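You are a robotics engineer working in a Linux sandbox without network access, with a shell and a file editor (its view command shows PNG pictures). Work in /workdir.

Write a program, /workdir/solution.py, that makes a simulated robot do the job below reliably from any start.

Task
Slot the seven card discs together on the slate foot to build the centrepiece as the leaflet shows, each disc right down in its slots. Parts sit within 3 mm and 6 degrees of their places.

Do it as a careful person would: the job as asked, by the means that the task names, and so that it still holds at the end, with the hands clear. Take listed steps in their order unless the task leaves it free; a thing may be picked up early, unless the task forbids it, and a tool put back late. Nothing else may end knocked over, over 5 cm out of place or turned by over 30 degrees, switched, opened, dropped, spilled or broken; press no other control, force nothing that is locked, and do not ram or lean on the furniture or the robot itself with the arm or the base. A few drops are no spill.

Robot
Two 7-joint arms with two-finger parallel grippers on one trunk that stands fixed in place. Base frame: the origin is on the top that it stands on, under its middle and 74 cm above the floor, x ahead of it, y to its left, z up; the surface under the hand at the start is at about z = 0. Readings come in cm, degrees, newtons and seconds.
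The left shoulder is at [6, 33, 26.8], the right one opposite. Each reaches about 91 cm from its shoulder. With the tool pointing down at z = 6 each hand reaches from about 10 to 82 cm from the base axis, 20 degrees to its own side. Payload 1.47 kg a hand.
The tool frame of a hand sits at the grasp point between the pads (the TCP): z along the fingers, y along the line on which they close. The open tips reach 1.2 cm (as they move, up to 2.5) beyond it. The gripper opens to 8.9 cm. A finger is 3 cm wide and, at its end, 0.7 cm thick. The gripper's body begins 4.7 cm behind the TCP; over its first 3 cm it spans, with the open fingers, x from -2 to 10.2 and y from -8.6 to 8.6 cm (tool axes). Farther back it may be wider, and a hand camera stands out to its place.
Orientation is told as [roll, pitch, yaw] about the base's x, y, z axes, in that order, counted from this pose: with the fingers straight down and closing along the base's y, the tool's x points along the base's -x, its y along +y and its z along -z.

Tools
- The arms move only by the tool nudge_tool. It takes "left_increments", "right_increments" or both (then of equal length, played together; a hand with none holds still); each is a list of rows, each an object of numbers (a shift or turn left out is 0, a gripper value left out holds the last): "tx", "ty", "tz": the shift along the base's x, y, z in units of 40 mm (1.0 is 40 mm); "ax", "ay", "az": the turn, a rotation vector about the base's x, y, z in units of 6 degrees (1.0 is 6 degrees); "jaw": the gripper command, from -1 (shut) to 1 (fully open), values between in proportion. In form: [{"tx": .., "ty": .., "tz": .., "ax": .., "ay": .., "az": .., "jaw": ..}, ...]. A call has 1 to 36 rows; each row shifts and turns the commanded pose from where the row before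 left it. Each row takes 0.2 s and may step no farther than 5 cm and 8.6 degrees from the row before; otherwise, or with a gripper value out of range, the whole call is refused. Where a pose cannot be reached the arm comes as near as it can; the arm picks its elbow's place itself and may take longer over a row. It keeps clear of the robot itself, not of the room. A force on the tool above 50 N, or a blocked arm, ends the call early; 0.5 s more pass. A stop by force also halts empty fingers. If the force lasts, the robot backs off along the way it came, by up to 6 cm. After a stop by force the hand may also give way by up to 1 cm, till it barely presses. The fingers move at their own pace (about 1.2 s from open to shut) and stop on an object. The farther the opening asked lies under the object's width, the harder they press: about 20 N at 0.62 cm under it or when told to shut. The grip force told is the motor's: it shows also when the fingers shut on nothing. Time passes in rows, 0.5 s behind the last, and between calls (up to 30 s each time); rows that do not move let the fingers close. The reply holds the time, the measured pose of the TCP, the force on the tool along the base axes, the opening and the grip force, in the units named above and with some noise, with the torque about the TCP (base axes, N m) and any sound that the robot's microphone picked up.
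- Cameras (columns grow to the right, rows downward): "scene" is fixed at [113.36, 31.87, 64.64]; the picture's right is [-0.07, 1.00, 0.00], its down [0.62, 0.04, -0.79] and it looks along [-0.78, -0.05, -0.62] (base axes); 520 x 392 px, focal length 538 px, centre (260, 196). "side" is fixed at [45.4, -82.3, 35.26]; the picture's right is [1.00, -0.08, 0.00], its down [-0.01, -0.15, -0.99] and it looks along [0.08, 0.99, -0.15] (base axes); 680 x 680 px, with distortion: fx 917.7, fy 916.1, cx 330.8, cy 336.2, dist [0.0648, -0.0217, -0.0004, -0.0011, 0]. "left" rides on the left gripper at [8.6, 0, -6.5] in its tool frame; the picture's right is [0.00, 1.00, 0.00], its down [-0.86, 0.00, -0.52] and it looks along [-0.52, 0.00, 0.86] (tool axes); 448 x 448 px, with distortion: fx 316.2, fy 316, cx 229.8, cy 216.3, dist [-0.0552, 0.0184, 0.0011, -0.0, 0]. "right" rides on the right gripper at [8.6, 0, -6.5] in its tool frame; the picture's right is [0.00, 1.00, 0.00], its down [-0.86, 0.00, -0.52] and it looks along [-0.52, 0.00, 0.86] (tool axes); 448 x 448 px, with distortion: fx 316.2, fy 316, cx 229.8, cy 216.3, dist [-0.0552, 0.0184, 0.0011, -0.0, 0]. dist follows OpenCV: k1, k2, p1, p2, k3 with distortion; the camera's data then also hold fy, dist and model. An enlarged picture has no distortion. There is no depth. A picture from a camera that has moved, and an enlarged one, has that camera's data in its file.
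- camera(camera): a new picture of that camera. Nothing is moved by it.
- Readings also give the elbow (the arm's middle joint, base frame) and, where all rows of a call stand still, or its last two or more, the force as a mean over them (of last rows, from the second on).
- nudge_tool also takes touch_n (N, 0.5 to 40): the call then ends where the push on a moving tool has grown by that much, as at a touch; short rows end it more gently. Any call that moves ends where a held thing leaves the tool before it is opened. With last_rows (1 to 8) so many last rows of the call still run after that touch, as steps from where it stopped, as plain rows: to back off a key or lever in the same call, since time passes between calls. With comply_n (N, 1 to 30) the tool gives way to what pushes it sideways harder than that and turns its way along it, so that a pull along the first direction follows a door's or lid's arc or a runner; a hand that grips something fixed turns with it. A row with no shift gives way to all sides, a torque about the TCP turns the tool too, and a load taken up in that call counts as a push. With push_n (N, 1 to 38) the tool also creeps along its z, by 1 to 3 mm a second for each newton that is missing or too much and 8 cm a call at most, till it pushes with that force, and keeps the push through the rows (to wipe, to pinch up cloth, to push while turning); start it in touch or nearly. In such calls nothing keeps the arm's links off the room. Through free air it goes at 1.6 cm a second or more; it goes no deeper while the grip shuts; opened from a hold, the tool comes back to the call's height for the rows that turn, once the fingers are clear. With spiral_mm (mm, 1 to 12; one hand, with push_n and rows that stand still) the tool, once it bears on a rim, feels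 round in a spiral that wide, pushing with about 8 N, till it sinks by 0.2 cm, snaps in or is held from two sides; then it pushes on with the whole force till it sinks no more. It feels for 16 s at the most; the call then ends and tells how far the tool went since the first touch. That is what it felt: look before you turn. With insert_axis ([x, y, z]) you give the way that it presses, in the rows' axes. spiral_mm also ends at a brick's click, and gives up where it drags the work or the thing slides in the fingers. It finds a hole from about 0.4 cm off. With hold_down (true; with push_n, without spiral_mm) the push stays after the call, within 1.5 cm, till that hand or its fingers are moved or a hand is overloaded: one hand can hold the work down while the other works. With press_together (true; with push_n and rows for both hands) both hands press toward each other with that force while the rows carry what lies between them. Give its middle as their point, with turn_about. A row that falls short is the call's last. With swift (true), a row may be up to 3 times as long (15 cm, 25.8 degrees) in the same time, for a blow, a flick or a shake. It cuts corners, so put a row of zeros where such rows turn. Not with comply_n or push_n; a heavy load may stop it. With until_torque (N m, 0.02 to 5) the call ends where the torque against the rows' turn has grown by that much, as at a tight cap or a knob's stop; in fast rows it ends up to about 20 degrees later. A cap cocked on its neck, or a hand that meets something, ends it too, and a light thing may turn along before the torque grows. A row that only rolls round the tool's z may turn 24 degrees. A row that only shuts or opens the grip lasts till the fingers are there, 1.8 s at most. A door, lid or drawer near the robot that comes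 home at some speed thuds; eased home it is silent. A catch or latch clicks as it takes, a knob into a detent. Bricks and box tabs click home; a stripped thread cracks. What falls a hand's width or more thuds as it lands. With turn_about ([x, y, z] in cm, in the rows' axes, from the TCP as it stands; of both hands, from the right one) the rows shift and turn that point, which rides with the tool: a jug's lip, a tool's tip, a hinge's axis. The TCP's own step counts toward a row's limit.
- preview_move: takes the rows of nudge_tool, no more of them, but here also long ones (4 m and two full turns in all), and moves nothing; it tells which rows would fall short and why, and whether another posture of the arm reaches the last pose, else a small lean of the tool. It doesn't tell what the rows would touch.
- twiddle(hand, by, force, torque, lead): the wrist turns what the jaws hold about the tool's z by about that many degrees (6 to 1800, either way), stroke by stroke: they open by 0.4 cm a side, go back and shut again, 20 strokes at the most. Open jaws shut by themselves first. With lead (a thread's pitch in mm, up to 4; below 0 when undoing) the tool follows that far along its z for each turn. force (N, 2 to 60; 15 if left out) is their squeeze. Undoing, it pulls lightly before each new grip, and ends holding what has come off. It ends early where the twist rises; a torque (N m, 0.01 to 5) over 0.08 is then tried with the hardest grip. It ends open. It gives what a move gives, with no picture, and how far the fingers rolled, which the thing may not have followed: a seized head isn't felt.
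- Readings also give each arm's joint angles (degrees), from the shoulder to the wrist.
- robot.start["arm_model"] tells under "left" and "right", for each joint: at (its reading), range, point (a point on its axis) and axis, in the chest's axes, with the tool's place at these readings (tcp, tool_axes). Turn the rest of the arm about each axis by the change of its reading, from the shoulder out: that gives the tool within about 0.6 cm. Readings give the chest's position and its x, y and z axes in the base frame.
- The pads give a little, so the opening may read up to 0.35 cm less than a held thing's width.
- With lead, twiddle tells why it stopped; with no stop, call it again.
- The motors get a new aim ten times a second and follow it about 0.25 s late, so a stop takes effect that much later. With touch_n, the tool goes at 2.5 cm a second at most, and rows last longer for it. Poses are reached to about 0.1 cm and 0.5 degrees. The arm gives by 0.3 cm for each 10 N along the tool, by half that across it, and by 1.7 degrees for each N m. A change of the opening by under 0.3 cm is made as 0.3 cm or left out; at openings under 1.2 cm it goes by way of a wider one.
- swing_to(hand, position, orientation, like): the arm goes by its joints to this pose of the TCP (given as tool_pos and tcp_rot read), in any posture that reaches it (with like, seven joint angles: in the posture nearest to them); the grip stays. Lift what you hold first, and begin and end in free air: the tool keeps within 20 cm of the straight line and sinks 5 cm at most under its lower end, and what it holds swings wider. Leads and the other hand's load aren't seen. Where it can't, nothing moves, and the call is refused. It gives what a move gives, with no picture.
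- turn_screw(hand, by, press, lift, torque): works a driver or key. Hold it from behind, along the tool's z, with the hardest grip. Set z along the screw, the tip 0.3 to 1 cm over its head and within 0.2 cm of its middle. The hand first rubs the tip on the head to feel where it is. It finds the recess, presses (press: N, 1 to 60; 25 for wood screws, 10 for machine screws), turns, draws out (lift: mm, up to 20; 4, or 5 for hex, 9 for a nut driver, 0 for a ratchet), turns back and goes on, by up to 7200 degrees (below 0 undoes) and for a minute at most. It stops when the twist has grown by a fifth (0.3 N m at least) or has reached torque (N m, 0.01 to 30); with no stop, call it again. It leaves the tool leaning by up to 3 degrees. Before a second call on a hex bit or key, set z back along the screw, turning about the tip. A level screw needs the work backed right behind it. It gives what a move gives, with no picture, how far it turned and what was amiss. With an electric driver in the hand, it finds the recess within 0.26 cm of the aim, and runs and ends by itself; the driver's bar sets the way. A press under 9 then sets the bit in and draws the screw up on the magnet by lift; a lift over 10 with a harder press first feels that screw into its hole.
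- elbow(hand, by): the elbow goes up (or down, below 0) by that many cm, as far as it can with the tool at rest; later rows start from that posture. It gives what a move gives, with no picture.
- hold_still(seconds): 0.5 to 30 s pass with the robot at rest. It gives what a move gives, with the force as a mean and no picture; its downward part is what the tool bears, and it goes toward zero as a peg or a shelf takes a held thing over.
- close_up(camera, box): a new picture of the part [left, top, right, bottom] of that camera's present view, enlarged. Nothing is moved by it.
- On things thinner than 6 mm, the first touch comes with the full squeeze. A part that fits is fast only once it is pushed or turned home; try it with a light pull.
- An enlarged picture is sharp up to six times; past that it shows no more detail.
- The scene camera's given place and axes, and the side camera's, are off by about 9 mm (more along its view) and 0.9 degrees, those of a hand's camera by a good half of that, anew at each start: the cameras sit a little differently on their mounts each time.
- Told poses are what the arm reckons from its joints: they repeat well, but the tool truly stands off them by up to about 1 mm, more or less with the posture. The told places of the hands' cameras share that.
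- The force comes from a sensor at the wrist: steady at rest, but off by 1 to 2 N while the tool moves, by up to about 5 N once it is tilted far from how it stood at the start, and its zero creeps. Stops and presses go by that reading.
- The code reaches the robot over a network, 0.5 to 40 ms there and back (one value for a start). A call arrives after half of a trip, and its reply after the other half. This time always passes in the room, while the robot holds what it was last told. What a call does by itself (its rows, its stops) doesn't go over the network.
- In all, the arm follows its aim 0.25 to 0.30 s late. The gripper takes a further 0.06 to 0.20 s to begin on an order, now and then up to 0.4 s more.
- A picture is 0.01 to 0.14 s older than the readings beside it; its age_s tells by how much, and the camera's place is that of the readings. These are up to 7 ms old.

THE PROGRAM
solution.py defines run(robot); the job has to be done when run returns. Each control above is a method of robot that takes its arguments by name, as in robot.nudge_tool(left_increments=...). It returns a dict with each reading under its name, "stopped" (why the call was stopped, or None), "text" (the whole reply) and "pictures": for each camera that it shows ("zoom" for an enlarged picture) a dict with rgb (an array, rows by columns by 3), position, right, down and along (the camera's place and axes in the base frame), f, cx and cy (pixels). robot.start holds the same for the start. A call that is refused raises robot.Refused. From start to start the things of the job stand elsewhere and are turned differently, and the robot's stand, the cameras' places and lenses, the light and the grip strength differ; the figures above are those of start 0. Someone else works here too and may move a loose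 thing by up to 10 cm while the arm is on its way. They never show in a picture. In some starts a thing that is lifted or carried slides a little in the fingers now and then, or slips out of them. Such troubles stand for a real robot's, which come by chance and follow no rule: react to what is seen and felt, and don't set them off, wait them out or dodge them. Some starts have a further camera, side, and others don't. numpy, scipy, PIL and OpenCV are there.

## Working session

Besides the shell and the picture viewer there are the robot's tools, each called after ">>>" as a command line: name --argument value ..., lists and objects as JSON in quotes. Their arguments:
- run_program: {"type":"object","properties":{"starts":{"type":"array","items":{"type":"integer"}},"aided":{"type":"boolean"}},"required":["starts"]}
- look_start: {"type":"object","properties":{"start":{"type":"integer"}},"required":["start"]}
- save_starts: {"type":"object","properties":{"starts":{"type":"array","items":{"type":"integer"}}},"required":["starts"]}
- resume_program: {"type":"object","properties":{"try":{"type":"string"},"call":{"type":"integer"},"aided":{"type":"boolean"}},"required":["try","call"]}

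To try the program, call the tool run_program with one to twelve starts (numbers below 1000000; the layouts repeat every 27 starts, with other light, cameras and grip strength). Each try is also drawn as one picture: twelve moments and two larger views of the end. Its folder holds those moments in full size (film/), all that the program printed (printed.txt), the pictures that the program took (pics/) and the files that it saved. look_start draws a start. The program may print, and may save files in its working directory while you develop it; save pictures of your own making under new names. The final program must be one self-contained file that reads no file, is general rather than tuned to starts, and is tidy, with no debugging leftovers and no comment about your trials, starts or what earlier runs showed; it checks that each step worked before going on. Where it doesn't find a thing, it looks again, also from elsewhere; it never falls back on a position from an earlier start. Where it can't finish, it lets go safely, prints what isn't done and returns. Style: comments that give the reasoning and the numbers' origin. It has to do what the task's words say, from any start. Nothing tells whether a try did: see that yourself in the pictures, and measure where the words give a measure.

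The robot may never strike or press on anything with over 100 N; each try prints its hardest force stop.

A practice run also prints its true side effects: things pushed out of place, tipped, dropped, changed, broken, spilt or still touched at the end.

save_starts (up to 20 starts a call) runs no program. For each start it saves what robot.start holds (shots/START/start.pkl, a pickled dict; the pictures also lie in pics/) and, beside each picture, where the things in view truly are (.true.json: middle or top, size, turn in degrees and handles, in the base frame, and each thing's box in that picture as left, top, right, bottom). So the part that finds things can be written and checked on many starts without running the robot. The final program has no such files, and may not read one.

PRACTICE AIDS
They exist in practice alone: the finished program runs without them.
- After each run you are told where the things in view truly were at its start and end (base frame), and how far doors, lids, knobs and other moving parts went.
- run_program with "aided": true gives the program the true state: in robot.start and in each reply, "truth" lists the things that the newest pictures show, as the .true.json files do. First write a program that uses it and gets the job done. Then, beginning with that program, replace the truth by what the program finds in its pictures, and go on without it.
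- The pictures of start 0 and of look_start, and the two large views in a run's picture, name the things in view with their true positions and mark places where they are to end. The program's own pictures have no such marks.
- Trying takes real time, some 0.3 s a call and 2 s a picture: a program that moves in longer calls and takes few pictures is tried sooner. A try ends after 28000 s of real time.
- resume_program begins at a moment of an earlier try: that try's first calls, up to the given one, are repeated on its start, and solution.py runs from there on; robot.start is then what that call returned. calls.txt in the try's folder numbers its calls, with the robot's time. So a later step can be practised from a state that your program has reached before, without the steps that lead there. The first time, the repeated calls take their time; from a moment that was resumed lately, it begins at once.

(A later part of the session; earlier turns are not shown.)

```bash
cd /workdir && cat src/g_find.py src/h_measure.py
```

```text
# ---------------------------------------------------------------- finding things by their colours

# Each material's ln(red / green), ln(green / blue) and ln(green), less those of the teal table top
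# in the same picture, and their scatter; measured over many cameras and lights.
PAINTS = {"table": ((0.04, 0.00, 0.0), (0.05, 0.035, 0.4)),
          "wood": ((0.49, 0.29, 0.0), (0.08, 0.10, 0.25)),
          "slate": ((0.27, -0.03, -0.35), (0.04, 0.03, 0.22)),
          "brass": ((0.48, 0.75, -0.7), (0.08, 0.18, 0.5)),
          "paper": ((0.31, 0.06, 0.4), (0.05, 0.04, 0.3)),
          "pink": ((0.60, 0.09, -0.1), (0.05, 0.05, 0.3)),
          "grey": ((0.32, 0.06, 0.25), (0.05, 0.06, 0.3)),
          "green": ((0.05, 0.30, 0.1), (0.05, 0.06, 0.3)),
          "gold": ((0.45, 0.58, 0.2), (0.06, 0.08, 0.3))}
CARDS = ("pink", "grey", "green", "gold")


def tint(rgb):
    red, green, blue = np.moveaxis(np.log(np.asarray(rgb, np.float32) + 4), -1, 0)
    return np.stack([red - green, green - blue, green], axis=-1)


def unlikeness(tints, paint):
    middle, scatter = PAINTS[paint]
    return np.sum(((tints - middle) / scatter) ** 2, axis=-1)


def table_tint(view):
    """The tint of the table: that of the most teal fifth of the open pixels that are not nearly black."""
    tints = tint(cv2.GaussianBlur(view.rgb, (0, 0), 0.8))[view.open >= view.open.max()]
    tints = tints[tints[:, 2] >= min(3.5, np.median(tints[:, 2]))]
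    redness = tints[:, 0] - 0.6 * tints[:, 1]
    # The limits are the table's under the strongest colour casts, in case little of it shows.
    return np.clip(np.median(tints[redness <= np.percentile(redness, 20)], 0), (-0.45, -0.22, 4.0), (-0.17, 0.06, 5.2))


def balanced(view):
    return tint(cv2.GaussianBlur(view.rgb, (0, 0), 0.8)) - view.balance


def bare_table(view):
    """The mask of the pixels that surely show the table: the sky in the window is of its hue, but brighter."""
    tints = balanced(view)
    bare = (unlikeness(tints, "table") < 6.8) & (tints[..., 2] < 0.45)
    return cv2.erode(bare.astype(np.uint8) * view.open, np.ones((7, 7)))


def table_spots(view):
    """Places where a picture shows the table, drawn 6% towards the camera to allow for its errors."""
    rays, eye = view.rays(np.argwhere(cv2.erode(bare_table(view), np.ones((3, 3))))[::7, ::-1]), view.camera[:3, 3]
    rays = rays[rays[:, 2] < -0.3]
    return (eye - 0.94 * rays * eye[2] / rays[:, 2:])[:, :2]


class Glance:
    """A whole picture, sorted by material."""

    def __init__(self, view):
        self.view, tints = view, balanced(view)
        like = {paint: 1 / (1 + (unlikeness(tints, paint) / 9) ** 3) for paint in PAINTS}
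        table, wood = like["table"], like["wood"]
        card = np.max([like[paint] for paint in CARDS], 0)
        dark = np.clip(3 * (cv2.blur(tints[..., 2], (61, 61)) - tints[..., 2]), 0, 1) * (1 - table)
        # The brown floor passes for wood or brass, but lies outside the table's outline.
        top = cv2.erode((table > 0.7).astype(np.uint8) * view.open, np.ones((5, 5)))
        if top.any():
            cv2.fillConvexPoly(top, cv2.convexHull(cv2.findNonZero(top)), 1)
        top = cv2.dilate(top, np.ones((9, 9)))
        # What each kind of spot gains or loses by what is seen there.  Bare table round a thing
        # proves little by itself, so it gains little.
        gains = {"table": 1.3 * table - 0.8,
                 "board": top * np.maximum(2 * wood, 0.9 * card) - table - 0.6,
                 "card": 1.2 * np.maximum(card, wood) - table - 0.5,
                 "slate": 2 * top * np.maximum(like["slate"], like["brass"] / 2) - table - 0.7,
                 "brass": 3 * top * cv2.dilate(like["brass"], np.ones((5, 5))) - table - 1,
                 "paper": 1.5 * like["paper"] * (1 - dark) - 2 * table - 0.6,
                 "print": 3 * dark - 2 * table - 1}
        self.gains = {kind: (gain * view.open).astype(np.float32) for kind, gain in gains.items()}

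    def score(self, spots, places):
        """How well a thing's spots fit this picture, for each of the places (x, y, yaw)."""
        view, total = self.view, np.zeros(len(places), np.float32)
        eye, axes = view.camera[:3, 3], view.camera[:3, :3].astype(np.float32)
        turns = turn(2, places[:, 2]).astype(np.float32)
        away = (np.c_[places[:, :2], 0 * places[:, 0]] - eye).astype(np.float32)
        away_own = np.einsum("nji,nj->ni", turns, away)
        origin, to_camera = away @ axes, np.einsum("ji,njk->nik", axes, turns)
        for kind, point, normal in spots:
            q = origin + to_camera @ point
            pixels = (view.centre + view.f * q[:, :2] / np.maximum(q[:, 2:], 1e-3)).clip(0, view.size - 1).astype(int)
            facing = -(away_own + point) @ normal / np.maximum(q[:, 2], 1e-3)
            total += self.gains[kind][pixels[:, 1], pixels[:, 0]] * np.clip(4 * facing - 0.3, 0, 1)
        # A near picture counts for more than a far one.
        return total / len(spots) * np.minimum(view.f / np.linalg.norm(away, axis=1) / 6, 2)


def spots_of(thing):
    """Sample spots on and round a thing: (kind, point, the side from which it shows)."""
    up, spots = (0, 0, 1), []
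    circle = turn(2, np.arange(15, 360, 30))[:, :, 0]
    if isinstance(thing, Leaflet):
        def panel(foot, x, s):
            slope = np.array([0, LEAFLET_RIDGE - foot, LEAFLET_TOP])
            return (x, foot, 0) + s * unit(slope), (0, np.sign(foot) * slope[2], abs(slope[1]))

        spots += [("paper", *panel(LEAFLET_FRONT, x, s)) for x in (-20, -7, 7, 20) for s in (1, 13.5, 28.5)]
        spots += [("paper", *panel(LEAFLET_FRONT, x, 6.3)) for x in (-9, 4.5, 19.5)]
        spots += [("paper", *panel(LEAFLET_BACK, x, s)) for x in (-20, 0, 20) for s in (4, 25)]
        # The dark round plan at the lower right, and the foot drawn at the upper left.
        spots += [("print", *panel(LEAFLET_FRONT, 12.5 + 3.5 * x, 6.3 + 3.5 * s)) for x, s, _ in circle[::2]]
        spots += [("print", *panel(LEAFLET_FRONT, x, 18)) for x in (-17, -13)]
        spots += [("table", (x, LEAFLET_FRONT - 2, 0), (0, -1, 0.6)) for x in range(-20, 21, 8)]
        spots += [("table", (x, y, 0), (x, 0, 12)) for x in (-23.5, 23.5) for y in (-8, -2, 6)]
        spots += [("table", (x, LEAFLET_BACK + 2.5, 0), (0, 1, 0.3)) for x in (-16, 0, 16)]
    elif isinstance(thing, Rack):
        end = thing.length / 2
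        spots += [("board", (x, y, RACK_TOP), up) for x in (-2.9, 0, 2.9) for y in np.linspace(0.7 - end, end - 0.7, 7)]
        spots += [("table", (x, y, 0), (x, 0, 2)) for x in (-5, 5) for y in np.linspace(1 - end, end - 1, 5)]
        spots += [("table", (x, side * (end + 1.8), 0), (0, side, 0.6)) for x in (-2.5, 0, 2.5) for side in (-1, 1)]
    else:
        spots += [("slate", (5.2 * x, 5.2 * y, FOOT_TOP), (x, y, 1 if thing.discs() else 4)) for x, y, _ in circle]
        spots += [("table", (7.6 * x, 7.6 * y, 0), (x, y, 1)) for x, y, _ in circle]
        if len(thing.discs()) < 3:
            spots += [("brass", (x, y, FOOT_TOP + 1.5), up) for x in (-2.7, 0, 2.7) for y in PAIR]
    for disc, x, side in itertools.product(thing.discs(), (-2.2, 2.2), (-1, 1)):
        spots.append(("card", carry(disc.place, (x, 0, 1.2)), side * disc.place[:3, 1]))
    return [(kind, np.float32(point), np.float32(unit(np.array(side, float)))) for kind, point, side in spots]


def doubt(places, refuted):
    """How often a close look near each place has been in vain."""
    return sum(np.linalg.norm(places[:, :2] - T[:2, 3], axis=1) < 4 for T in refuted)


def likeliest(thing, glances, places, count=1, middle=None, refuted=()):
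    """The best (score, pose) of a thing among the places (x, y, yaw), each polished, none close to another.

    Of places that no picture shows, those nearest to `middle` come first.
    """
    spots = spots_of(thing)

    def scores(some):
        total = sum(glance.score(spots, some) for glance in glances) - doubt(some, refuted) / 2
        return total if middle is None else total - np.hypot(*(some[:, :2] - middle).T) / 2000

    found, rough = [], scores(places)
    while len(found) < count and len(places):
        starts = places[np.argsort(-rough)[:5]]
        for step in (1.0, 0.5):
            starts = (starts[:, None] + np.array(list(itertools.product((-1, 0, 1), repeat=3))) * (step, step, 5 * step)).reshape(-1, 3)
            fine = scores(starts)
            starts = starts[np.argsort(-fine)[:5]]
        found.append((fine.max(), pose(*starts[0, :2], 0, starts[0, 2])))
        far = np.hypot(*(places[:, :2] - starts[0, :2]).T) > 8
        places, rough = places[far], rough[far]
    return sorted(found, key=lambda entry: -entry[0])


def places_in(low, high, step, yaws):
    return np.stack(np.meshgrid(np.arange(low[0], high[0], step), np.arange(low[1], high[1], step), yaws), -1).reshape(-1, 3)


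class Trace:
    """Where a picture shows a card's colour that the known things do not account for: 1 if so, -1 if not."""

    def __init__(self, view, colour, things):
        self.view, tints = view, balanced(view)
        unlike = {paint: unlikeness(tints, paint) for paint in PAINTS}
        # The floor beside the table is as brown as the racks, and the leaflet has discs printed on it.
        unlike["paper"] = unlike[colour]
        rival, covered = np.minimum(np.minimum(unlike["table"], unlike["wood"]), 36), np.zeros(view.open.shape, bool)
        for T, half, paint in (solid for thing in things for solid in thing.painted_solids()):
            mask = view.shadow(corners([(T, np.add(half, 0.2))])) > 0
            rival, covered = np.where(mask, np.minimum(rival, unlike[paint]), rival), covered | mask
        gain = np.tanh((rival - unlike[colour]) / 6)
        # Where a known thing shows, the disc may still lie behind it.
        self.gain = np.where(covered, np.maximum(gain, -0.1), gain) * view.open

    def guesses(self, count):
        """Middles and normals of discs that would cover some of the coloured pixels: flat ones, and others."""
        weights = np.maximum(cv2.blur(self.gain, (7, 7)), 1e-2).ravel() ** 3
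        rows, columns = np.unravel_index(RANDOM.choice(weights.size, count, p=weights / weights.sum()), self.gain.shape)
        rays = self.view.rays(np.c_[columns, rows])
        flat, eye = RANDOM.random(count) < 0.3, self.view.camera[:3, 3]
        heights = np.where(flat, THICK / 2, RANDOM.exponential(5, count))
        middles = eye + rays * ((heights - eye[2]) / np.minimum(rays[:, 2], -0.1))[:, None]
        return np.c_[middles, np.where(flat[:, None], (0, 0, 1), unit(RANDOM.normal(size=(count, 3))))]

    def score(self, points, middles, normals):
        """The gain over each disc's face, by the area that it takes up against a disc that lies flat below."""
        columns, rows = np.moveaxis(np.clip(self.view.project(points) + 0.5, 0, self.view.size - 1).astype(int), -1, 0)
        eye = self.view.camera[:3, 3]
        facing = np.abs(np.sum(unit(eye - middles) * normals, 1)) + THICK / RADIUS
        return self.gain[rows, columns].mean(1) * facing * (eye[2] / np.maximum(eye[2] - middles[:, 2], 8)) ** 2


def likeliest_disc(traces, solids, refuted=()):
    """The (score, pose but for its spin) of the disc that best explains the traces, by breeding guesses."""
    face = np.vstack([ring(radius, count) for radius, count in ((1.3, 5), (2.4, 10), (3.2, 15))])

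    def axes(normals):
        level = unit(np.cross(normals, (1e-3, 2e-3, 1)))
        return np.stack([level, normals, np.cross(level, normals)], axis=-1)

    def scores(guesses):
        middles, normals = guesses[:, :3], unit(guesses[:, 3:])
        offsets = np.einsum("nij,pj->npi", axes(normals), face)
        seen = sum(trace.score(middles[:, None] + offsets, middles, normals) for trace in traces)
        # It has to rest on something, without being sunk into it.
        body = middles[:, None] + offsets * RADIUS / 3.2
        gap = np.minimum(body[..., 2], distance(body, solids)).min(1)
        return seen * 0.5 ** doubt(middles, refuted) - 0.1 * len(traces) * np.maximum(np.abs(gap) - 0.4, 0)

    guesses = np.vstack([trace.guesses(2400 // len(traces)) for trace in traces])
    for size in np.geomspace(1.2, 0.1, 10):
        best = guesses[np.argsort(-scores(guesses))[:40]]
        steps = RANDOM.normal(size=(20, 40, 6)) * size * (1, 1, 0.6, 0.2, 0.2, 0.2)
        guesses = np.vstack([best, *(best + steps)])
    fine = scores(guesses)
    best, T = guesses[np.argmax(fine)], np.eye(4)
    T[:3] = np.c_[axes(unit(best[3:])), best[:3]]
    return fine.max(), T


# ---------------------------------------------------------------- measuring things

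def viewpoint(target, yaw, height, back=0.0, aside=0.0):
    """An upright tool pose over a target, drawn back to its camera's side."""
    return pose(*target, yaw) @ pose(-back, aside, height) @ DOWN


def around(T, margin):
    """Points round the disc at T."""
    return corners([(T, np.add(DISC_SOLID, margin))])


def locate(thing, T, views, spread, others=()):
    """Fit a thing's place on the table (x, y, z, yaw) to pictures, from T on; returns it and the fit."""
    T = pose(z=-T[2, 3]) @ T
    fit = Fit(views, lambda x: thing.laid_out(T @ pose(*x)), spread, others).search().search(0.25).refine()
    debug("locate " + thing.name, fit, T @ pose(*fit.x))  #D
    return T @ pose(*fit.x), fit


def free_fit(plate, T, views, spread, others=(), reaches=(7, 5, 4, 3, 2, 2), search=False):
    """Fit one plate, free in all six ways; returns its pose and the fit."""
    fit = Fit(views, lambda x: [(plate, T @ twist(x))], spread, others)
    if search:
        fit.search().search(0.25)
    return T @ twist(fit.refine(reaches).x), fit


def loose_fit(plate, T, views, others=()):
    """Fit a disc whose pose is known roughly and whose spin not at all: first its rim, then its slots."""
    T, _ = free_fit(BLANK, T, views, (0.7, 0.7, 0.7, 10, 0.01, 10), others, search=True)
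    spins, score = np.arange(360), np.zeros(360)
    turns = T[:3, :3] @ turn(1, spins)
    for view in views:
        side = np.sign(carry(inv(T), view.camera[:3, 3])[1])
        slots = (np.hypot(*plate.points[:, ::2].T) < RADIUS - 0.15) & (plate.points[:, 1] * side > 0.99 * plate.half)
        pixels, ahead = (view.project(T[:3, 3] + np.einsum("sij,pj->spi", turns, points[slots]))
                         for points in (plate.points, plate.points + 0.01 * plate.directions))
        direction = np.rint(np.arctan2(*np.moveaxis(ahead - pixels, -1, 0)) * -8 / math.pi).astype(int) % 8
        at = np.clip(pixels + 0.5, 0, view.size - 1).astype(int)
        score += (view.edge_maps(2.5)[direction, at[..., 1], at[..., 0]] * view.open[at[..., 1], at[..., 0]]).sum(1)
    fits = []
    for _ in range(4):
        spin = np.argmax(score)
        score[np.abs(wrap(spins - spin)) < 10] = -1
        fits.append(free_fit(plate, T @ pose(spin=spin), views, (0.2, 0.2, 0.2, 2, 2, 2), others))
    print("   spins", [(round(angles(inv(T) @ found)[1]), int(fit.tally())) for found, fit in fits])  #D
    return max(fits, key=lambda found: found[1].tally())


def misfits(view, T, others):
    """How badly the disc at T fits each kind of card, by its tint and by its slots; None if it hardly shows."""
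    eye = view.camera[:3, 3]
    facing = unit(carry(inv(T), eye))[1]
    # Spots on its upper part that miss the slots and the gold disc's heart.
    points = carry(T, [(x, np.sign(facing) * THICK / 2, z) for x in np.linspace(-2.8, 2.8, 15) for z in np.linspace(-1, 2, 7)
                       if 1.7 < math.hypot(x, z) < 3.0 and (z < 1.5 or abs(x) < 1.5)])
    points = points[view.inside(view.project(points))]
    for plate, where in others + view.in_front:
        points = points[~plate.hides(carry(inv(where), eye), carry(inv(where), points))]
    if len(points) < 8 or abs(facing) < 0.15:
        return None
    columns, rows = np.rint(view.project(points)).astype(int).T
    seen = np.median(balanced(view)[rows, columns], 0)
    tallies = {colour: free_fit(DISC[colour], T, [view], (0.2, 0.1, 0.1, 0.5, 3, 1), others)[1].tally() for colour in CARDS}
    print("   card", seen, [round(float(unlikeness(seen, c))) for c in CARDS], [int(tallies[c]) for c in CARDS])  #D
    return {colour: unlikeness(seen, colour) - tallies[colour] / 2 for colour in CARDS}


def in_fingers(view, hold, tool):
    """The hold as the hand's own picture shows it, or as it was if the disc cannot be made out.

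    A disc that is held by its faces shows edge-on, as a strip of rim.  The strip's sides tell where
    its plane is.  Its weight may have slid it down in that plane, which makes the strip longer.
    """
    plate, T = hold.disc.plate, tool @ hold.place
    if hold.by_rim:
        T, fit = loose_fit(plate, T, [view])
        debug("by rim", fit, inv(tool) @ T)  #D
        return Hold(hold.hand, hold.disc, inv(tool) @ T) if fit.support() > 0.6 else hold
    T = T @ pose(y=Fit([view], lambda x: [(plate, T @ pose(y=x[0]))], [0.15]).search().x[0])
    down = T[2, 1] * T[:3, 1] - (0, 0, 1)

    def slid(drop):
        found, fit = free_fit(plate, pose(*drop * down) @ T, [view], (0.08, 0.05, 0.1, 0.3, 0.3, 0.3), (), (6, 4, 3, 2))
        hits = fit.weights * np.exp(-(fit.offsets / 1.3) ** 2)
        end = (fit.pixels[:, 1] < fit.pixels[:, 1].min(initial=np.inf) + 1.5) & (np.abs(fit.normals[:, 1]) > 0.9)
        return 2 * np.minimum(hits, 0.5).sum() / max(len(hits), 20) + 0.5 * hits[end].sum() / max(end.sum(), 1), found

    _, found = max((slid(drop) for drop in np.arange(-0.6, 2.9, 0.2)), key=lambda entry: entry[0])
    found, fit = free_fit(plate, found, [view], (0.2, 0.05, 0.4, 0.5, 0.5, 0.5), (), (3, 2, 2, 2))
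    place = inv(tool) @ found
    debug("in fingers", fit, place @ DOWN)  #D
    if fit.support() < 0.55:
        return hold
    # The strip tells the place in the plane to about 0.2, so a smaller change is not believed.
    slide = (place - hold.place)[::2, 3] if np.hypot(*(place - hold.place)[::2, 3]) > 0.3 else (0, 0)
    x, z = hold.place[::2, 3] + slide
    return Hold(hold.hand, hold.disc, pose(x, place[1, 3], z, spin=hold.spin()))
```

```bash
cd /workdir && cat src/i_holds.py && sed -n 1,270p src/j_job.py
```

```text
# ---------------------------------------------------------------- ways to hold a disc

REACH = 2.7             # from the TCP to a held disc's middle: the tips, 2.4 on, then stay above the discs below
DEPTH = 0.8             # how far the tips go past a disc's plane to take it by its rim, unless they touch first
STANDOFF = 4.5          # this far back the tips are still 1.2 off the rim
HANDOVER = 50           # what passing a disc to the other hand costs, against awkward postures
SPINS = [pose(spin=spin) @ pose(yaw=flip) for spin in range(0, 360, 15) for flip in (0, 180)]
# Shallower holds leave room for things nearby, or for the other hand.
BY_FACES = [(0, pose(z=REACH)), (6, pose(z=REACH + 0.8)), (12, pose(z=REACH + 1.6))]
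BY_RIM = [(10 + abs(lean) / 3 + 10 * (DEPTH - depth), pose(z=tip_reach(2 * RADIUS) - depth, spin=lean) @ pose(lean=90))
          for depth, lean in itertools.product((DEPTH, 0.45), range(-45, 46, 15))]
# A disc that lies flat is pinched with the tips resting beside it; they feel their way down from just above it.
LYING = [(15, pose(z=tip_reach(2 * RADIUS) + 0.15, lean=90))]


def tilt(tool):
    """How far the fingers are from pointing straight down."""
    return math.degrees(math.acos(np.clip(-tool[2, 2], -1, 1)))


def levelled(T):
    """A disc's pose, laid exactly flat if the pictures cannot tell it from that."""
    axis = np.cross(T[:3, 1], (0, 0, np.sign(T[2, 1])))
    if T[2, 1] ** 2 < 0.5 or np.linalg.norm(axis) > math.sin(math.radians(4)):
        return T
    return pose(*T[:3, 3]) @ twist(np.r_[0, 0, 0, np.degrees(axis)]) @ pose(*-T[:3, 3]) @ T


def grips(T):
    """The (penalty, place) of all holds on the disc at T that come from above."""
    for (penalty, place), spin in itertools.product(BY_FACES + BY_RIM + LYING * bool(abs(T[2, 1]) > 0.9999), SPINS):
        leaning = tilt(T @ inv(place @ spin))
        if leaning < 62:
            yield penalty + leaning / 3, place @ spin


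class Routes:
    """What it takes to get a disc from a hold into a free seat, directly or by way of the other hand."""

    def __init__(self, body, tower):
        self.body, self.tower = body, tower
        self.planners = {hand: body.planner(hand, alone=True) for hand in HANDS}
        self.seatings, self.offerings, self.costs = {}, {}, {}

    def seating(self, hold):
        """The best (cost, stroke, seat, turn of the disc into itself) that needs no other hand."""
        found = [(np.inf, None, None, None)]
        for seat, same in itertools.product(self.tower.free_seats(), symmetries(hold.disc.colour)):
            work = self.tower.T @ seat @ inv(hold.place @ same)
            # Leaning by more, the fingers would come down on the discs below.
            if tilt(work) < 36 and not hold.by_rim:
                planner = self.planners[hold.hand]
                stroke = planner.stroke(work, GAP, planner.solids)
                found.append((stroke.cost + tilt(work) / 3, stroke, seat, same))
        return min(found, key=lambda entry: entry[0])

    def direct(self, hand, disc, spin):
        """The cost of seating from a hold by the faces, reckoned once for each 15 degrees of spin."""
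        key = hand, round(spin / 15) * 15 % 360
        if key not in self.seatings:
            self.seatings[key] = self.seating(Hold(hand, disc, pose(z=REACH, spin=key[1])))[0]
        return self.seatings[key]

    def offers(self, hold):
        """The (penalty, hold) with which the other hand can take the disc over, the two hands keeping apart."""
        middle, normal = hold.place[:3, 3], hold.place[:3, 1] * (1 if hold.place[1:3, 1].sum() > 0 else -1)
        key = *np.rint(middle * 5), *np.rint(normal * 20)
        if key not in self.offerings:
            plane = pose(*middle)
            plane[:3, :3] = Rotation.align_vectors([normal], [(0, 1, 0)])[0].as_matrix()
            giver, taker = hand_balls(hold.opening), hand_balls(GAP)
            # The robot wants 2 between its palms; the fingers need only miss each other.
            margins = np.where(np.add.outer(giver[:, 3], taker[:, 3]) > 2.5, 2.0, 0.2) + np.add.outer(giver[:, 3], taker[:, 3])
            self.offerings[key] = []
            for spin in SPINS:
                for penalty, place in BY_FACES:
                    tool = plane @ inv(place @ spin)
                    if np.all(cdist(giver[:, :3], carry(tool, taker[:, :3])) > margins):
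                        self.offerings[key].append((penalty, inv(tool)))
                        break
        return [(penalty, Hold(other(hold.hand), hold.disc, to_taker @ hold.place)) for penalty, to_taker in self.offerings[key]]

    def cost(self, hold, handovers=2):
        key = hold.hand, handovers, *np.rint(hold.place[:3, 1:] * (10, 10, 2)).ravel()
        if key not in self.costs:
            cost = np.inf if hold.by_rim else self.direct(hold.hand, hold.disc, hold.spin())
            self.costs[key] = min(cost, self.indirect(hold, handovers)) if handovers and cost > HANDOVER else cost
        return self.costs[key]

    def indirect(self, hold, handovers=2):
        """The cost of the best route that begins with a handover."""
        return HANDOVER + min((more + self.cost(then, handovers - 1) for more, then in self.offers(hold)), default=np.inf)

    def passes_on(self, hold):
        return self.cost(hold) < self.cost(hold, 0)

    def meeting(self, load):
        """Where a disc can best change hands: the taker's hold, and each arm's postures there and drawn back."""
        offers = [(penalty + self.cost(hold, 1), hold) for penalty, hold in self.offers(load)]
        least = min((value for value, _ in offers), default=np.inf)
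        if least == np.inf:
            raise NoWay("neither hand can seat the disc")
        offers = [offer for offer in offers if offer[0] < least + 20]
        hands, arms = (load.hand, other(load.hand)), self.body.arms
        # Between the things and the columns there is surely table to fall on.
        anchors = [thing.T[:2, 3] for thing in self.body.known() if isinstance(thing, (Tower, Rack))]
        anchors += [arm.shoulder[:2] for arm in arms.values()]
        across = unit(arms[hands[1]].shoulder - arms[hands[0]].shoulder)
        rough = []
        for R in Rotation.from_quat(RANDOM.normal(size=(5000, 4))).as_matrix():
            value, hold = offers[RANDOM.integers(len(offers))]
            T = pose(*RANDOM.dirichlet(np.full(len(anchors), 0.7)) @ anchors, RANDOM.uniform(16, 36))
            T[:3, :3] = R
            tools = [T @ inv(each.place) for each in (load, hold)]
            if max(map(tilt, tools)) < 95 and (tools[0] - tools[1])[:3, 2] @ across > 0.5 and abs(T[1, 3]) < 20:
                value += T[2, 3] / 4
                for hand, tool in zip(hands, tools):
                    value += arms[hand].strain(arms[hand].postures(tool)).min(initial=np.inf) if value < np.inf else 0
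                cramped = min(room([tool], np.array([*PALM_BALLS, LOAD_BALL]), self.planners[load.hand].solids) for tool in tools) < 3
                rough.append((value + 1000 * cramped, hold, tools))
        found = [(np.inf, None, None)]
        for value, hold, tools in sorted(rough, key=lambda entry: entry[0])[:60]:
            postures = []
            for hand, tool in zip(hands, tools):
                cost, there = self.planners[hand].posture(tool)
                more, back = self.planners[hand].posture(tool @ pose(z=-12), there) if cost < np.inf else (np.inf, None)
                value, postures = value + cost + more, postures + [(there, back)]
            if value < np.inf:
                a, b = (arms[hand] for hand in hands)
                gaps = cdist(a.centres(postures[0][0])[0], b.centres(postures[1][0])[0]) - np.add.outer(a.radii, b.radii)
                gap = gaps[np.minimum.outer(a.link, b.link) < 7].min()
                found.append((value + max(6 - gap, 0) ** 2 if gap > 2.5 else np.inf, hold, postures))
        value, hold, postures = min(found, key=lambda entry: entry[0])
        print("   meeting", round(value, 1), len(offers), round(least, 1), len(rough), sum(f[0] < np.inf for f in found))  #D
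        if value == np.inf:
            raise NoWay("the hands find no place to pass the disc on")
        return hold, postures


# ---------------------------------------------------------------- the job

MEETING = 2 * SLOT_DEPTH        # this far above its seat a disc's rim meets the rims below
LOOKOUT = 38.0                  # TCP height for overviews: above the leaflet with room to spare
SETBACKS = 30                   # so many steps may fail before the job is given up


class Job:
    def __init__(self, robot):
        self.tower, self.racks, self.leaflet = Tower(), [Rack(4), Rack(3)], Leaflet()
        self.body = Body(robot, [self.tower, self.leaflet, *self.racks])
        self.lost = list(self.body.things)      # things to look for before any other move
        self.glances = []           # whole pictures taken since anything was last missed
        self.looks = {}             # for each disc in a rack, how badly it fits each kind of card
        self.failed = []            # (hand, pose) of grips that came to nothing
        self.unchecked = None       # the disc that was last put on the tower, until it is seen to be seated

    # Finding the foot, the racks and the leaflet

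    def free_places(self, thing, last):
        """Where a thing may stand: near where it last did, or else anywhere in the arms' reach."""
        step = 10 if thing is self.leaflet else 15
        if last is not None:
            # Things get moved by up to 10 cm; the rest is for the cameras' errors.
            places = places_in(last[:2, 3] - 18, last[:2, 3] + 18, 1.5, angles(last)[0] + np.arange(-60, 61, step))
        elif thing is self.leaflet:
            places = places_in((-40, -80), (90, 80), 2.0, np.arange(0, 360, step))
        else:
            places = places_in((-30, -80), (86, 80), 1.5, np.arange(0, 180, step))
        return places[distance(np.insert(places[:, :2], 2, 1, axis=1), self.sure_solids()) > 2.5]

    def sure_solids(self):
        return [solid for thing in self.body.known() if thing not in self.lost for solid in thing.solids()]

    def free_hands(self):
        """The hands whose cameras no disc covers."""
        load = self.body.load
        return [hand for hand in HANDS if not (load and load.by_rim and load.hand == hand)]

    def overlook(self, thing, T):
        """Take a hand's camera to where it sees a place well, the discs of a rack by their faces."""
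        choices = []
        for hand, more, back in itertools.product(self.free_hands(), range(0, 360, 30), (4, 12, 22)):
            penalty, height = abs(back - 12) / 2, LOOKOUT
            if thing is self.leaflet:
                penalty, height, back = abs(wrap(more - 90)) / 10, LOOKOUT + 7, back + 10
            elif thing in self.racks:
                penalty += (0, 2, 12, 30)[abs(int(wrap(more - 90, 180))) // 30]
            choices.append((penalty + self.reluctance(hand), hand, viewpoint((*T[:2, 3], 0), angles(T)[0] + more, height, back)))
        return self.body.visit(choices)

    def reluctance(self, hand):
        """A hand whose camera has been measured sees more truly than the other."""
        return 12 * (hand not in self.body.camera_errors)

    def confirm(self, thing, hand, T):
        """Whether the thing's edges are there, in an enlarged picture; if so it is placed by them."""
        view = self.body.look(hand, corners([(where, np.add(half, 2.5)) for where, half in thing.solids(T)]), still=True)
        # The colours tell little of how the round foot is turned.
        for more in (0, -20, 20, -40, 40) if thing is self.tower else (0,):
            found, fit = locate(thing, T @ pose(yaw=more), [view], (2, 2, 0.5, 12))
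            print("   parts", [round(fit.support(part=i), 2) for i in range(len(thing.parts))])  #D
            # Each disc has to be there, or the long rack could pass for the short one.
            whole = thing is self.tower or all(fit.support(part=i) > 0.45 for i in range(1, len(thing.parts)))
            if whole and fit.support() > (0.7 if thing is self.tower else 0.5):
                break
        else:
            return False
        if distance(np.array([where[:3, 3] for where, _ in thing.solids(found)]), self.sure_solids()).min() < 1:
            return False
        last, thing.T = thing.T, found
        if thing in self.racks and not all([self.note_card(view, thing, disc) for disc in thing.discs()]):
            thing.T = last
            return False
        thing.T = pose(z=-found[2, 3]) @ found
        return True

    def find(self, thing):
        """Look where the pictures so far suggest; a look in vain counts against that place next time."""
        body, refuted = self.body, []
        for attempt in range(10):
            places = self.free_places(thing, thing.T if attempt < 3 else None)
            middle = np.mean([known.T[:2, 3] for known in body.known()] or [(30, 0)], 0)
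            (score, T), (second, _) = likeliest(thing, self.glances, places, 2, middle, refuted)
            print("find", thing.name, attempt, round(score, 2), round(second, 2), T[:2, 3], round(angles(T)[0]))  #D
            if thing is self.leaflet and score > 0.4 and second < 0.7 * score:
                thing.T = T
                return True
            try:
                hand = self.overlook(thing, T)
            except NoWay:
                refuted.append(T)
                continue
            self.glances.append(Glance(body.look(hand)))
            if thing is not self.leaflet:
                near = places[np.hypot(*(places[:, :2] - T[:2, 3]).T) < 20]
                (score, T), = likeliest(thing, self.glances[-1:], near, refuted=refuted)
                print("   seen", round(score, 2), T[:2, 3], round(angles(T)[0]))  #D
                if score > 0.15 and self.confirm(thing, hand, T):
                    return True
                refuted.append(T)
        return False

    def survey(self):
        """Find the things that stand on the table, with the hands above all of them."""
        body = self.body
        standing = [thing for thing in self.lost if not isinstance(thing, Stray)]
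        for hand in HANDS:
            # Straight up first: a hand may be beside the leaflet.
            if body.tool(hand)[2, 3] < LOOKOUT - 1:
                body.lift(hand, LOOKOUT - body.tool(hand)[2, 3], touch_n=15)
            if body.opening(hand) > RIM_GAP:
                body.jaws(hand, GAP)
        body.floor, self.glances = LEAFLET_TOP, [Glance(body.look(camera, still=True)) for camera in ("scene", *self.free_hands())]
        for thing in standing:
            if not self.find(thing):
                if thing is not self.leaflet:
                    raise Trouble(f"the {thing.name} was not found")
                print("The leaflet was not seen anywhere near the work.")
            self.lost.remove(thing)
        body.floor = 0.0
        self.sort_cards()

    # Telling the discs apart

    def note_card(self, view, rack, disc):
        """Add what a picture shows of a disc's colour and slots; tells whether anything is known of them."""
        seen = misfits(view, rack.T @ disc.place, rack.plates(disc))
        if seen:
            self.looks.setdefault(disc, []).append(seen)
        return disc in self.looks

    def sort_cards(self):
        """Share out, as they fit best, the colours that the leaflet lists and that are still in the racks."""
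        racked, wanted = [disc for rack in self.racks for disc in rack.discs()], list(LEVELS)
        taken = [disc for thing in self.body.things if thing not in self.racks for disc in thing.discs()]
        for disc in taken + ([self.body.load.disc] if self.body.load else []):
            wanted.remove(disc.colour)
        costs = [[sum(seen[colour] for seen in self.looks[disc]) for colour in wanted] for disc in racked]
        for i, k in zip(*linear_sum_assignment(np.reshape(costs, (len(racked), len(wanted))))):
            racked[i].colour, racked[i].plate = wanted[k], DISC[wanted[k]]

    # Finding a disc that has got loose

    def regard(self, T, hands, margin, earlier=(), without=None, near=None):
        """An enlarged picture of the face of the disc at T, from another side than the earlier ones."""
        body, choices = self.body, []
        others = [(plate, inv(where)) for plate, where in body.plates(without) if math.dist(where[:2, 3], T[:2, 3]) < 30]
        outline, normal = carry(T, ring(RADIUS - 0.3, 12)), T[:3, 1]
        bearing = math.degrees(math.atan2(normal[1], normal[0]))
        for hand, more, back, up in itertools.product(hands, range(0, 360, 30), (0, 5, 10), (0, 7, 14)):
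            tool = viewpoint(T[:3, 3], bearing + more, max(14, 18 - T[2, 3]) + up, back)
            eye = carry(tool, body.mounts[hand][:3, 3])
            hiders = others + [(plate, inv(where)) for plate, where in fingers(tool, body.opening(hand))]
            hidden = np.any([plate.hides(carry(to, eye), carry(to, outline)) for plate, to in hiders], 0).mean()
            ray = unit(eye - T[:3, 3])
            alike = sum(max(ray @ unit(view.camera[:3, 3] - T[:3, 3]) - 0.8, 0) for view in earlier)
            penalty = up / 2 + 20 * hidden + 60 * max(0.5 - abs(ray @ normal), 0) + 120 * alike
            choices.append((penalty + 2 * self.reluctance(hand), hand, tool))
        hand = body.visit(choices, near)
        return hand, body.look(hand, corners([(pose(*T[:3, 3]), np.abs(around(T, margin) - T[:3, 3]).max(0))]))

    def seek(self, stray):
        """Look for a loose disc where it was lost, then farther and farther round that place."""
        body, (disc,) = self.body, stray.parts
        stray.T, traces, refuted = None, [], []
        things, solids = body.known(), body.solids()
        spots = [(0, 0)] * 2 + [radius * xy for radius in (18, 38) for xy in ring(1, radius // 4)[:, ::2]]
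        for count, spot in enumerate(spots):
            try:
                hand = self.overlook(stray, pose(*stray.near[:2] + spot, 0, 0)) if count != 1 else \
                    self.regard(pose(*stray.near[:2], 0, lean=90), HANDS, 20, [trace.view for trace in traces])[0]
            except NoWay:
                continue
            traces.append(Trace(body.look(hand), disc.colour, things))
            score, T = likeliest_disc(traces, solids, refuted)
            print("seek", count, round(score, 2), T[:3, 3], T[:3, 1])  #D
            debug_trace(traces[-1], T)  #D
            hands, views = HANDS, []
            # Two closer pictures from different sides fix its pose; a third is taken if its edges do not fit yet.
            while score > 0.06 and len(views) < 3:
                hand, view = self.regard(T, hands, 3.0, views)
                hands, views, traces = [hand], views + [view], traces + [Trace(view, disc.colour, things)]
                score, T = likeliest_disc(traces[-len(views) - 1:], solids, refuted)
                print("   closer", round(score, 2), T[:3, 3], T[:3, 1])  #D
                debug_trace(traces[-1], T)  #D
                if len(views) > 1:
                    found, fit = loose_fit(disc.plate, T, views, body.plates())
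                    debug("stray", fit, found, found[:3, 1])  #D
                    if fit.support() > 0.62 and fit.least_support() > 0.45:
                        stray.T = found
                        return self.account_for(stray)
            refuted += [T] * bool(views)
        raise Trouble(f"the {stray.name} was not found")

    def account_for(self, stray):
        """A disc that has come to rest in a seat where it belongs is left there."""
        (disc,), tower = stray.parts, self.tower
        self.lost.remove(stray)
        for seat in tower.free_seats() if disc.colour == LEVELS[len(tower.discs())] else ():
            if seated(disc, inv(tower.T @ seat) @ stray.T):
                self.body.things.remove(stray)
                disc.place, self.unchecked = seat, disc
                return tower.parts.append(disc)

    # Measuring a hand's camera

    def calibrate(self, hand):
        """Measure how a hand's camera really sits, from views of the tower."""
        body, tower = self.body, self.tower
        if hand in body.camera_errors:
            return
        target = (*tower.T[:2, 3], tower.top())
        planner = body.planner(hand, alone=True)
        ahead = min(range(0, 360, 20), key=lambda yaw: sum(
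            min(planner.posture(viewpoint(target, yaw + more, 12))[0], 100) for more in (-80, 0, 80)))
        views = []
        # Turning about the tool's axis shows where the camera is; shifting shows how it is turned.
        for more, height, aside in ((-80, 12, 0), (-40, 22, 8), (0, 11, 0), (40, 22, -8), (80, 12, 0)):
            body.visit([(abs(turned) / 4 + up + abs(shift) + 2 * back, hand,
                         viewpoint(target, ahead + more + turned, height + up, back, aside + shift))
                        for turned, up, shift, back in itertools.product((0, -25, 25, -50, 50), (0, 8), (0, -6, 6), (0, 8, 16))])
            view = body.look(hand, np.vstack([around(T, 1.5) for _, T in tower.laid_out()]))
            T, fit = locate(tower, tower.T, [view], (1.5, 1.5, 1.0, 5))
            if fit.support() < 0.55:
                raise Missing(tower)
            fit = Fit([view], lambda x: tower.laid_out(T @ twist(x)), (0.3, 0.3, 0.5, 2, 2, 2)).refine()
            views.append((view.camera, T @ twist(fit.x)))
        level, middle = pose(*tower.T[:2, 3], 0, angles(tower.T)[0]), pose(z=tower.top() - 2)

        def misses(x):
            """x: the tower's pose as this arm reckons it, and the camera's error."""
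            found = [inv(level @ middle @ twist(x[:6])) @ camera @ twist(x[6:]) @ inv(camera) @ seen @ middle
                     for camera, seen in views]
            # A degree counts as a mm.  Upright views cannot tell the camera's height from the table's, which is 0.
            return np.r_[np.ravel([[*D[:3, 3], *(rotvec(D) / 10)] for D in found]), x[2], x[3:5] / 50, x[6:] / 100]

        solution = least_squares(misses, np.zeros(12))
        print("calibration", hand, solution.x, np.abs(solution.fun).max().round(3))  #D
        if np.abs(solution.fun).max() > 0.15:
            raise Missing(tower)
        body.camera_errors[hand] = twist(solution.x[6:])
        tower.T = level @ pose(*solution.x[:2], 0, solution.x[5])

    # Picking a disc up

    def approach(self, hold, T):
        """The stroke that takes the disc at T in this hold."""
        planner = self.body.planner(hold.hand, alone=True)
        return planner.stroke(T @ inv(hold.place), hold.opening, self.body.solids(hold.disc), STANDOFF)

    def choose(self, routes):
        """The handiest disc of the colour that is next, and the hold to take it in: (thing, hold, stroke)."""
        body, colour = self.body, LEVELS[len(self.tower.discs())]
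        sources = [thing for thing in body.known() if thing is not self.tower]
        discs = [(thing, disc) for thing in sources for disc in thing.discs() if disc.colour == colour]
        options = []
        # A loose disc goes first, as it may be in the others' way.
        for thing, disc in [entry for entry in discs if isinstance(entry[0], Stray)] or discs:
            T = levelled(thing.T @ disc.place)
            for (penalty, place), hand in itertools.product(grips(T), HANDS):
                hold, tool = Hold(hand, disc, place), T @ inv(place)
                penalty += 25 * sum(hand == used and np.linalg.norm(tool - there) < 1.5 for used, there in self.failed)
                options.append((penalty + self.reluctance(hand) + routes.cost(hold), thing, hold, T))
        best, choice = np.inf, None
        planners = {hand: body.planner(hand, alone=True) for hand in HANDS}
        for cost, thing, hold, T in sorted(options, key=lambda option: option[0]):
            if cost >= best:
```

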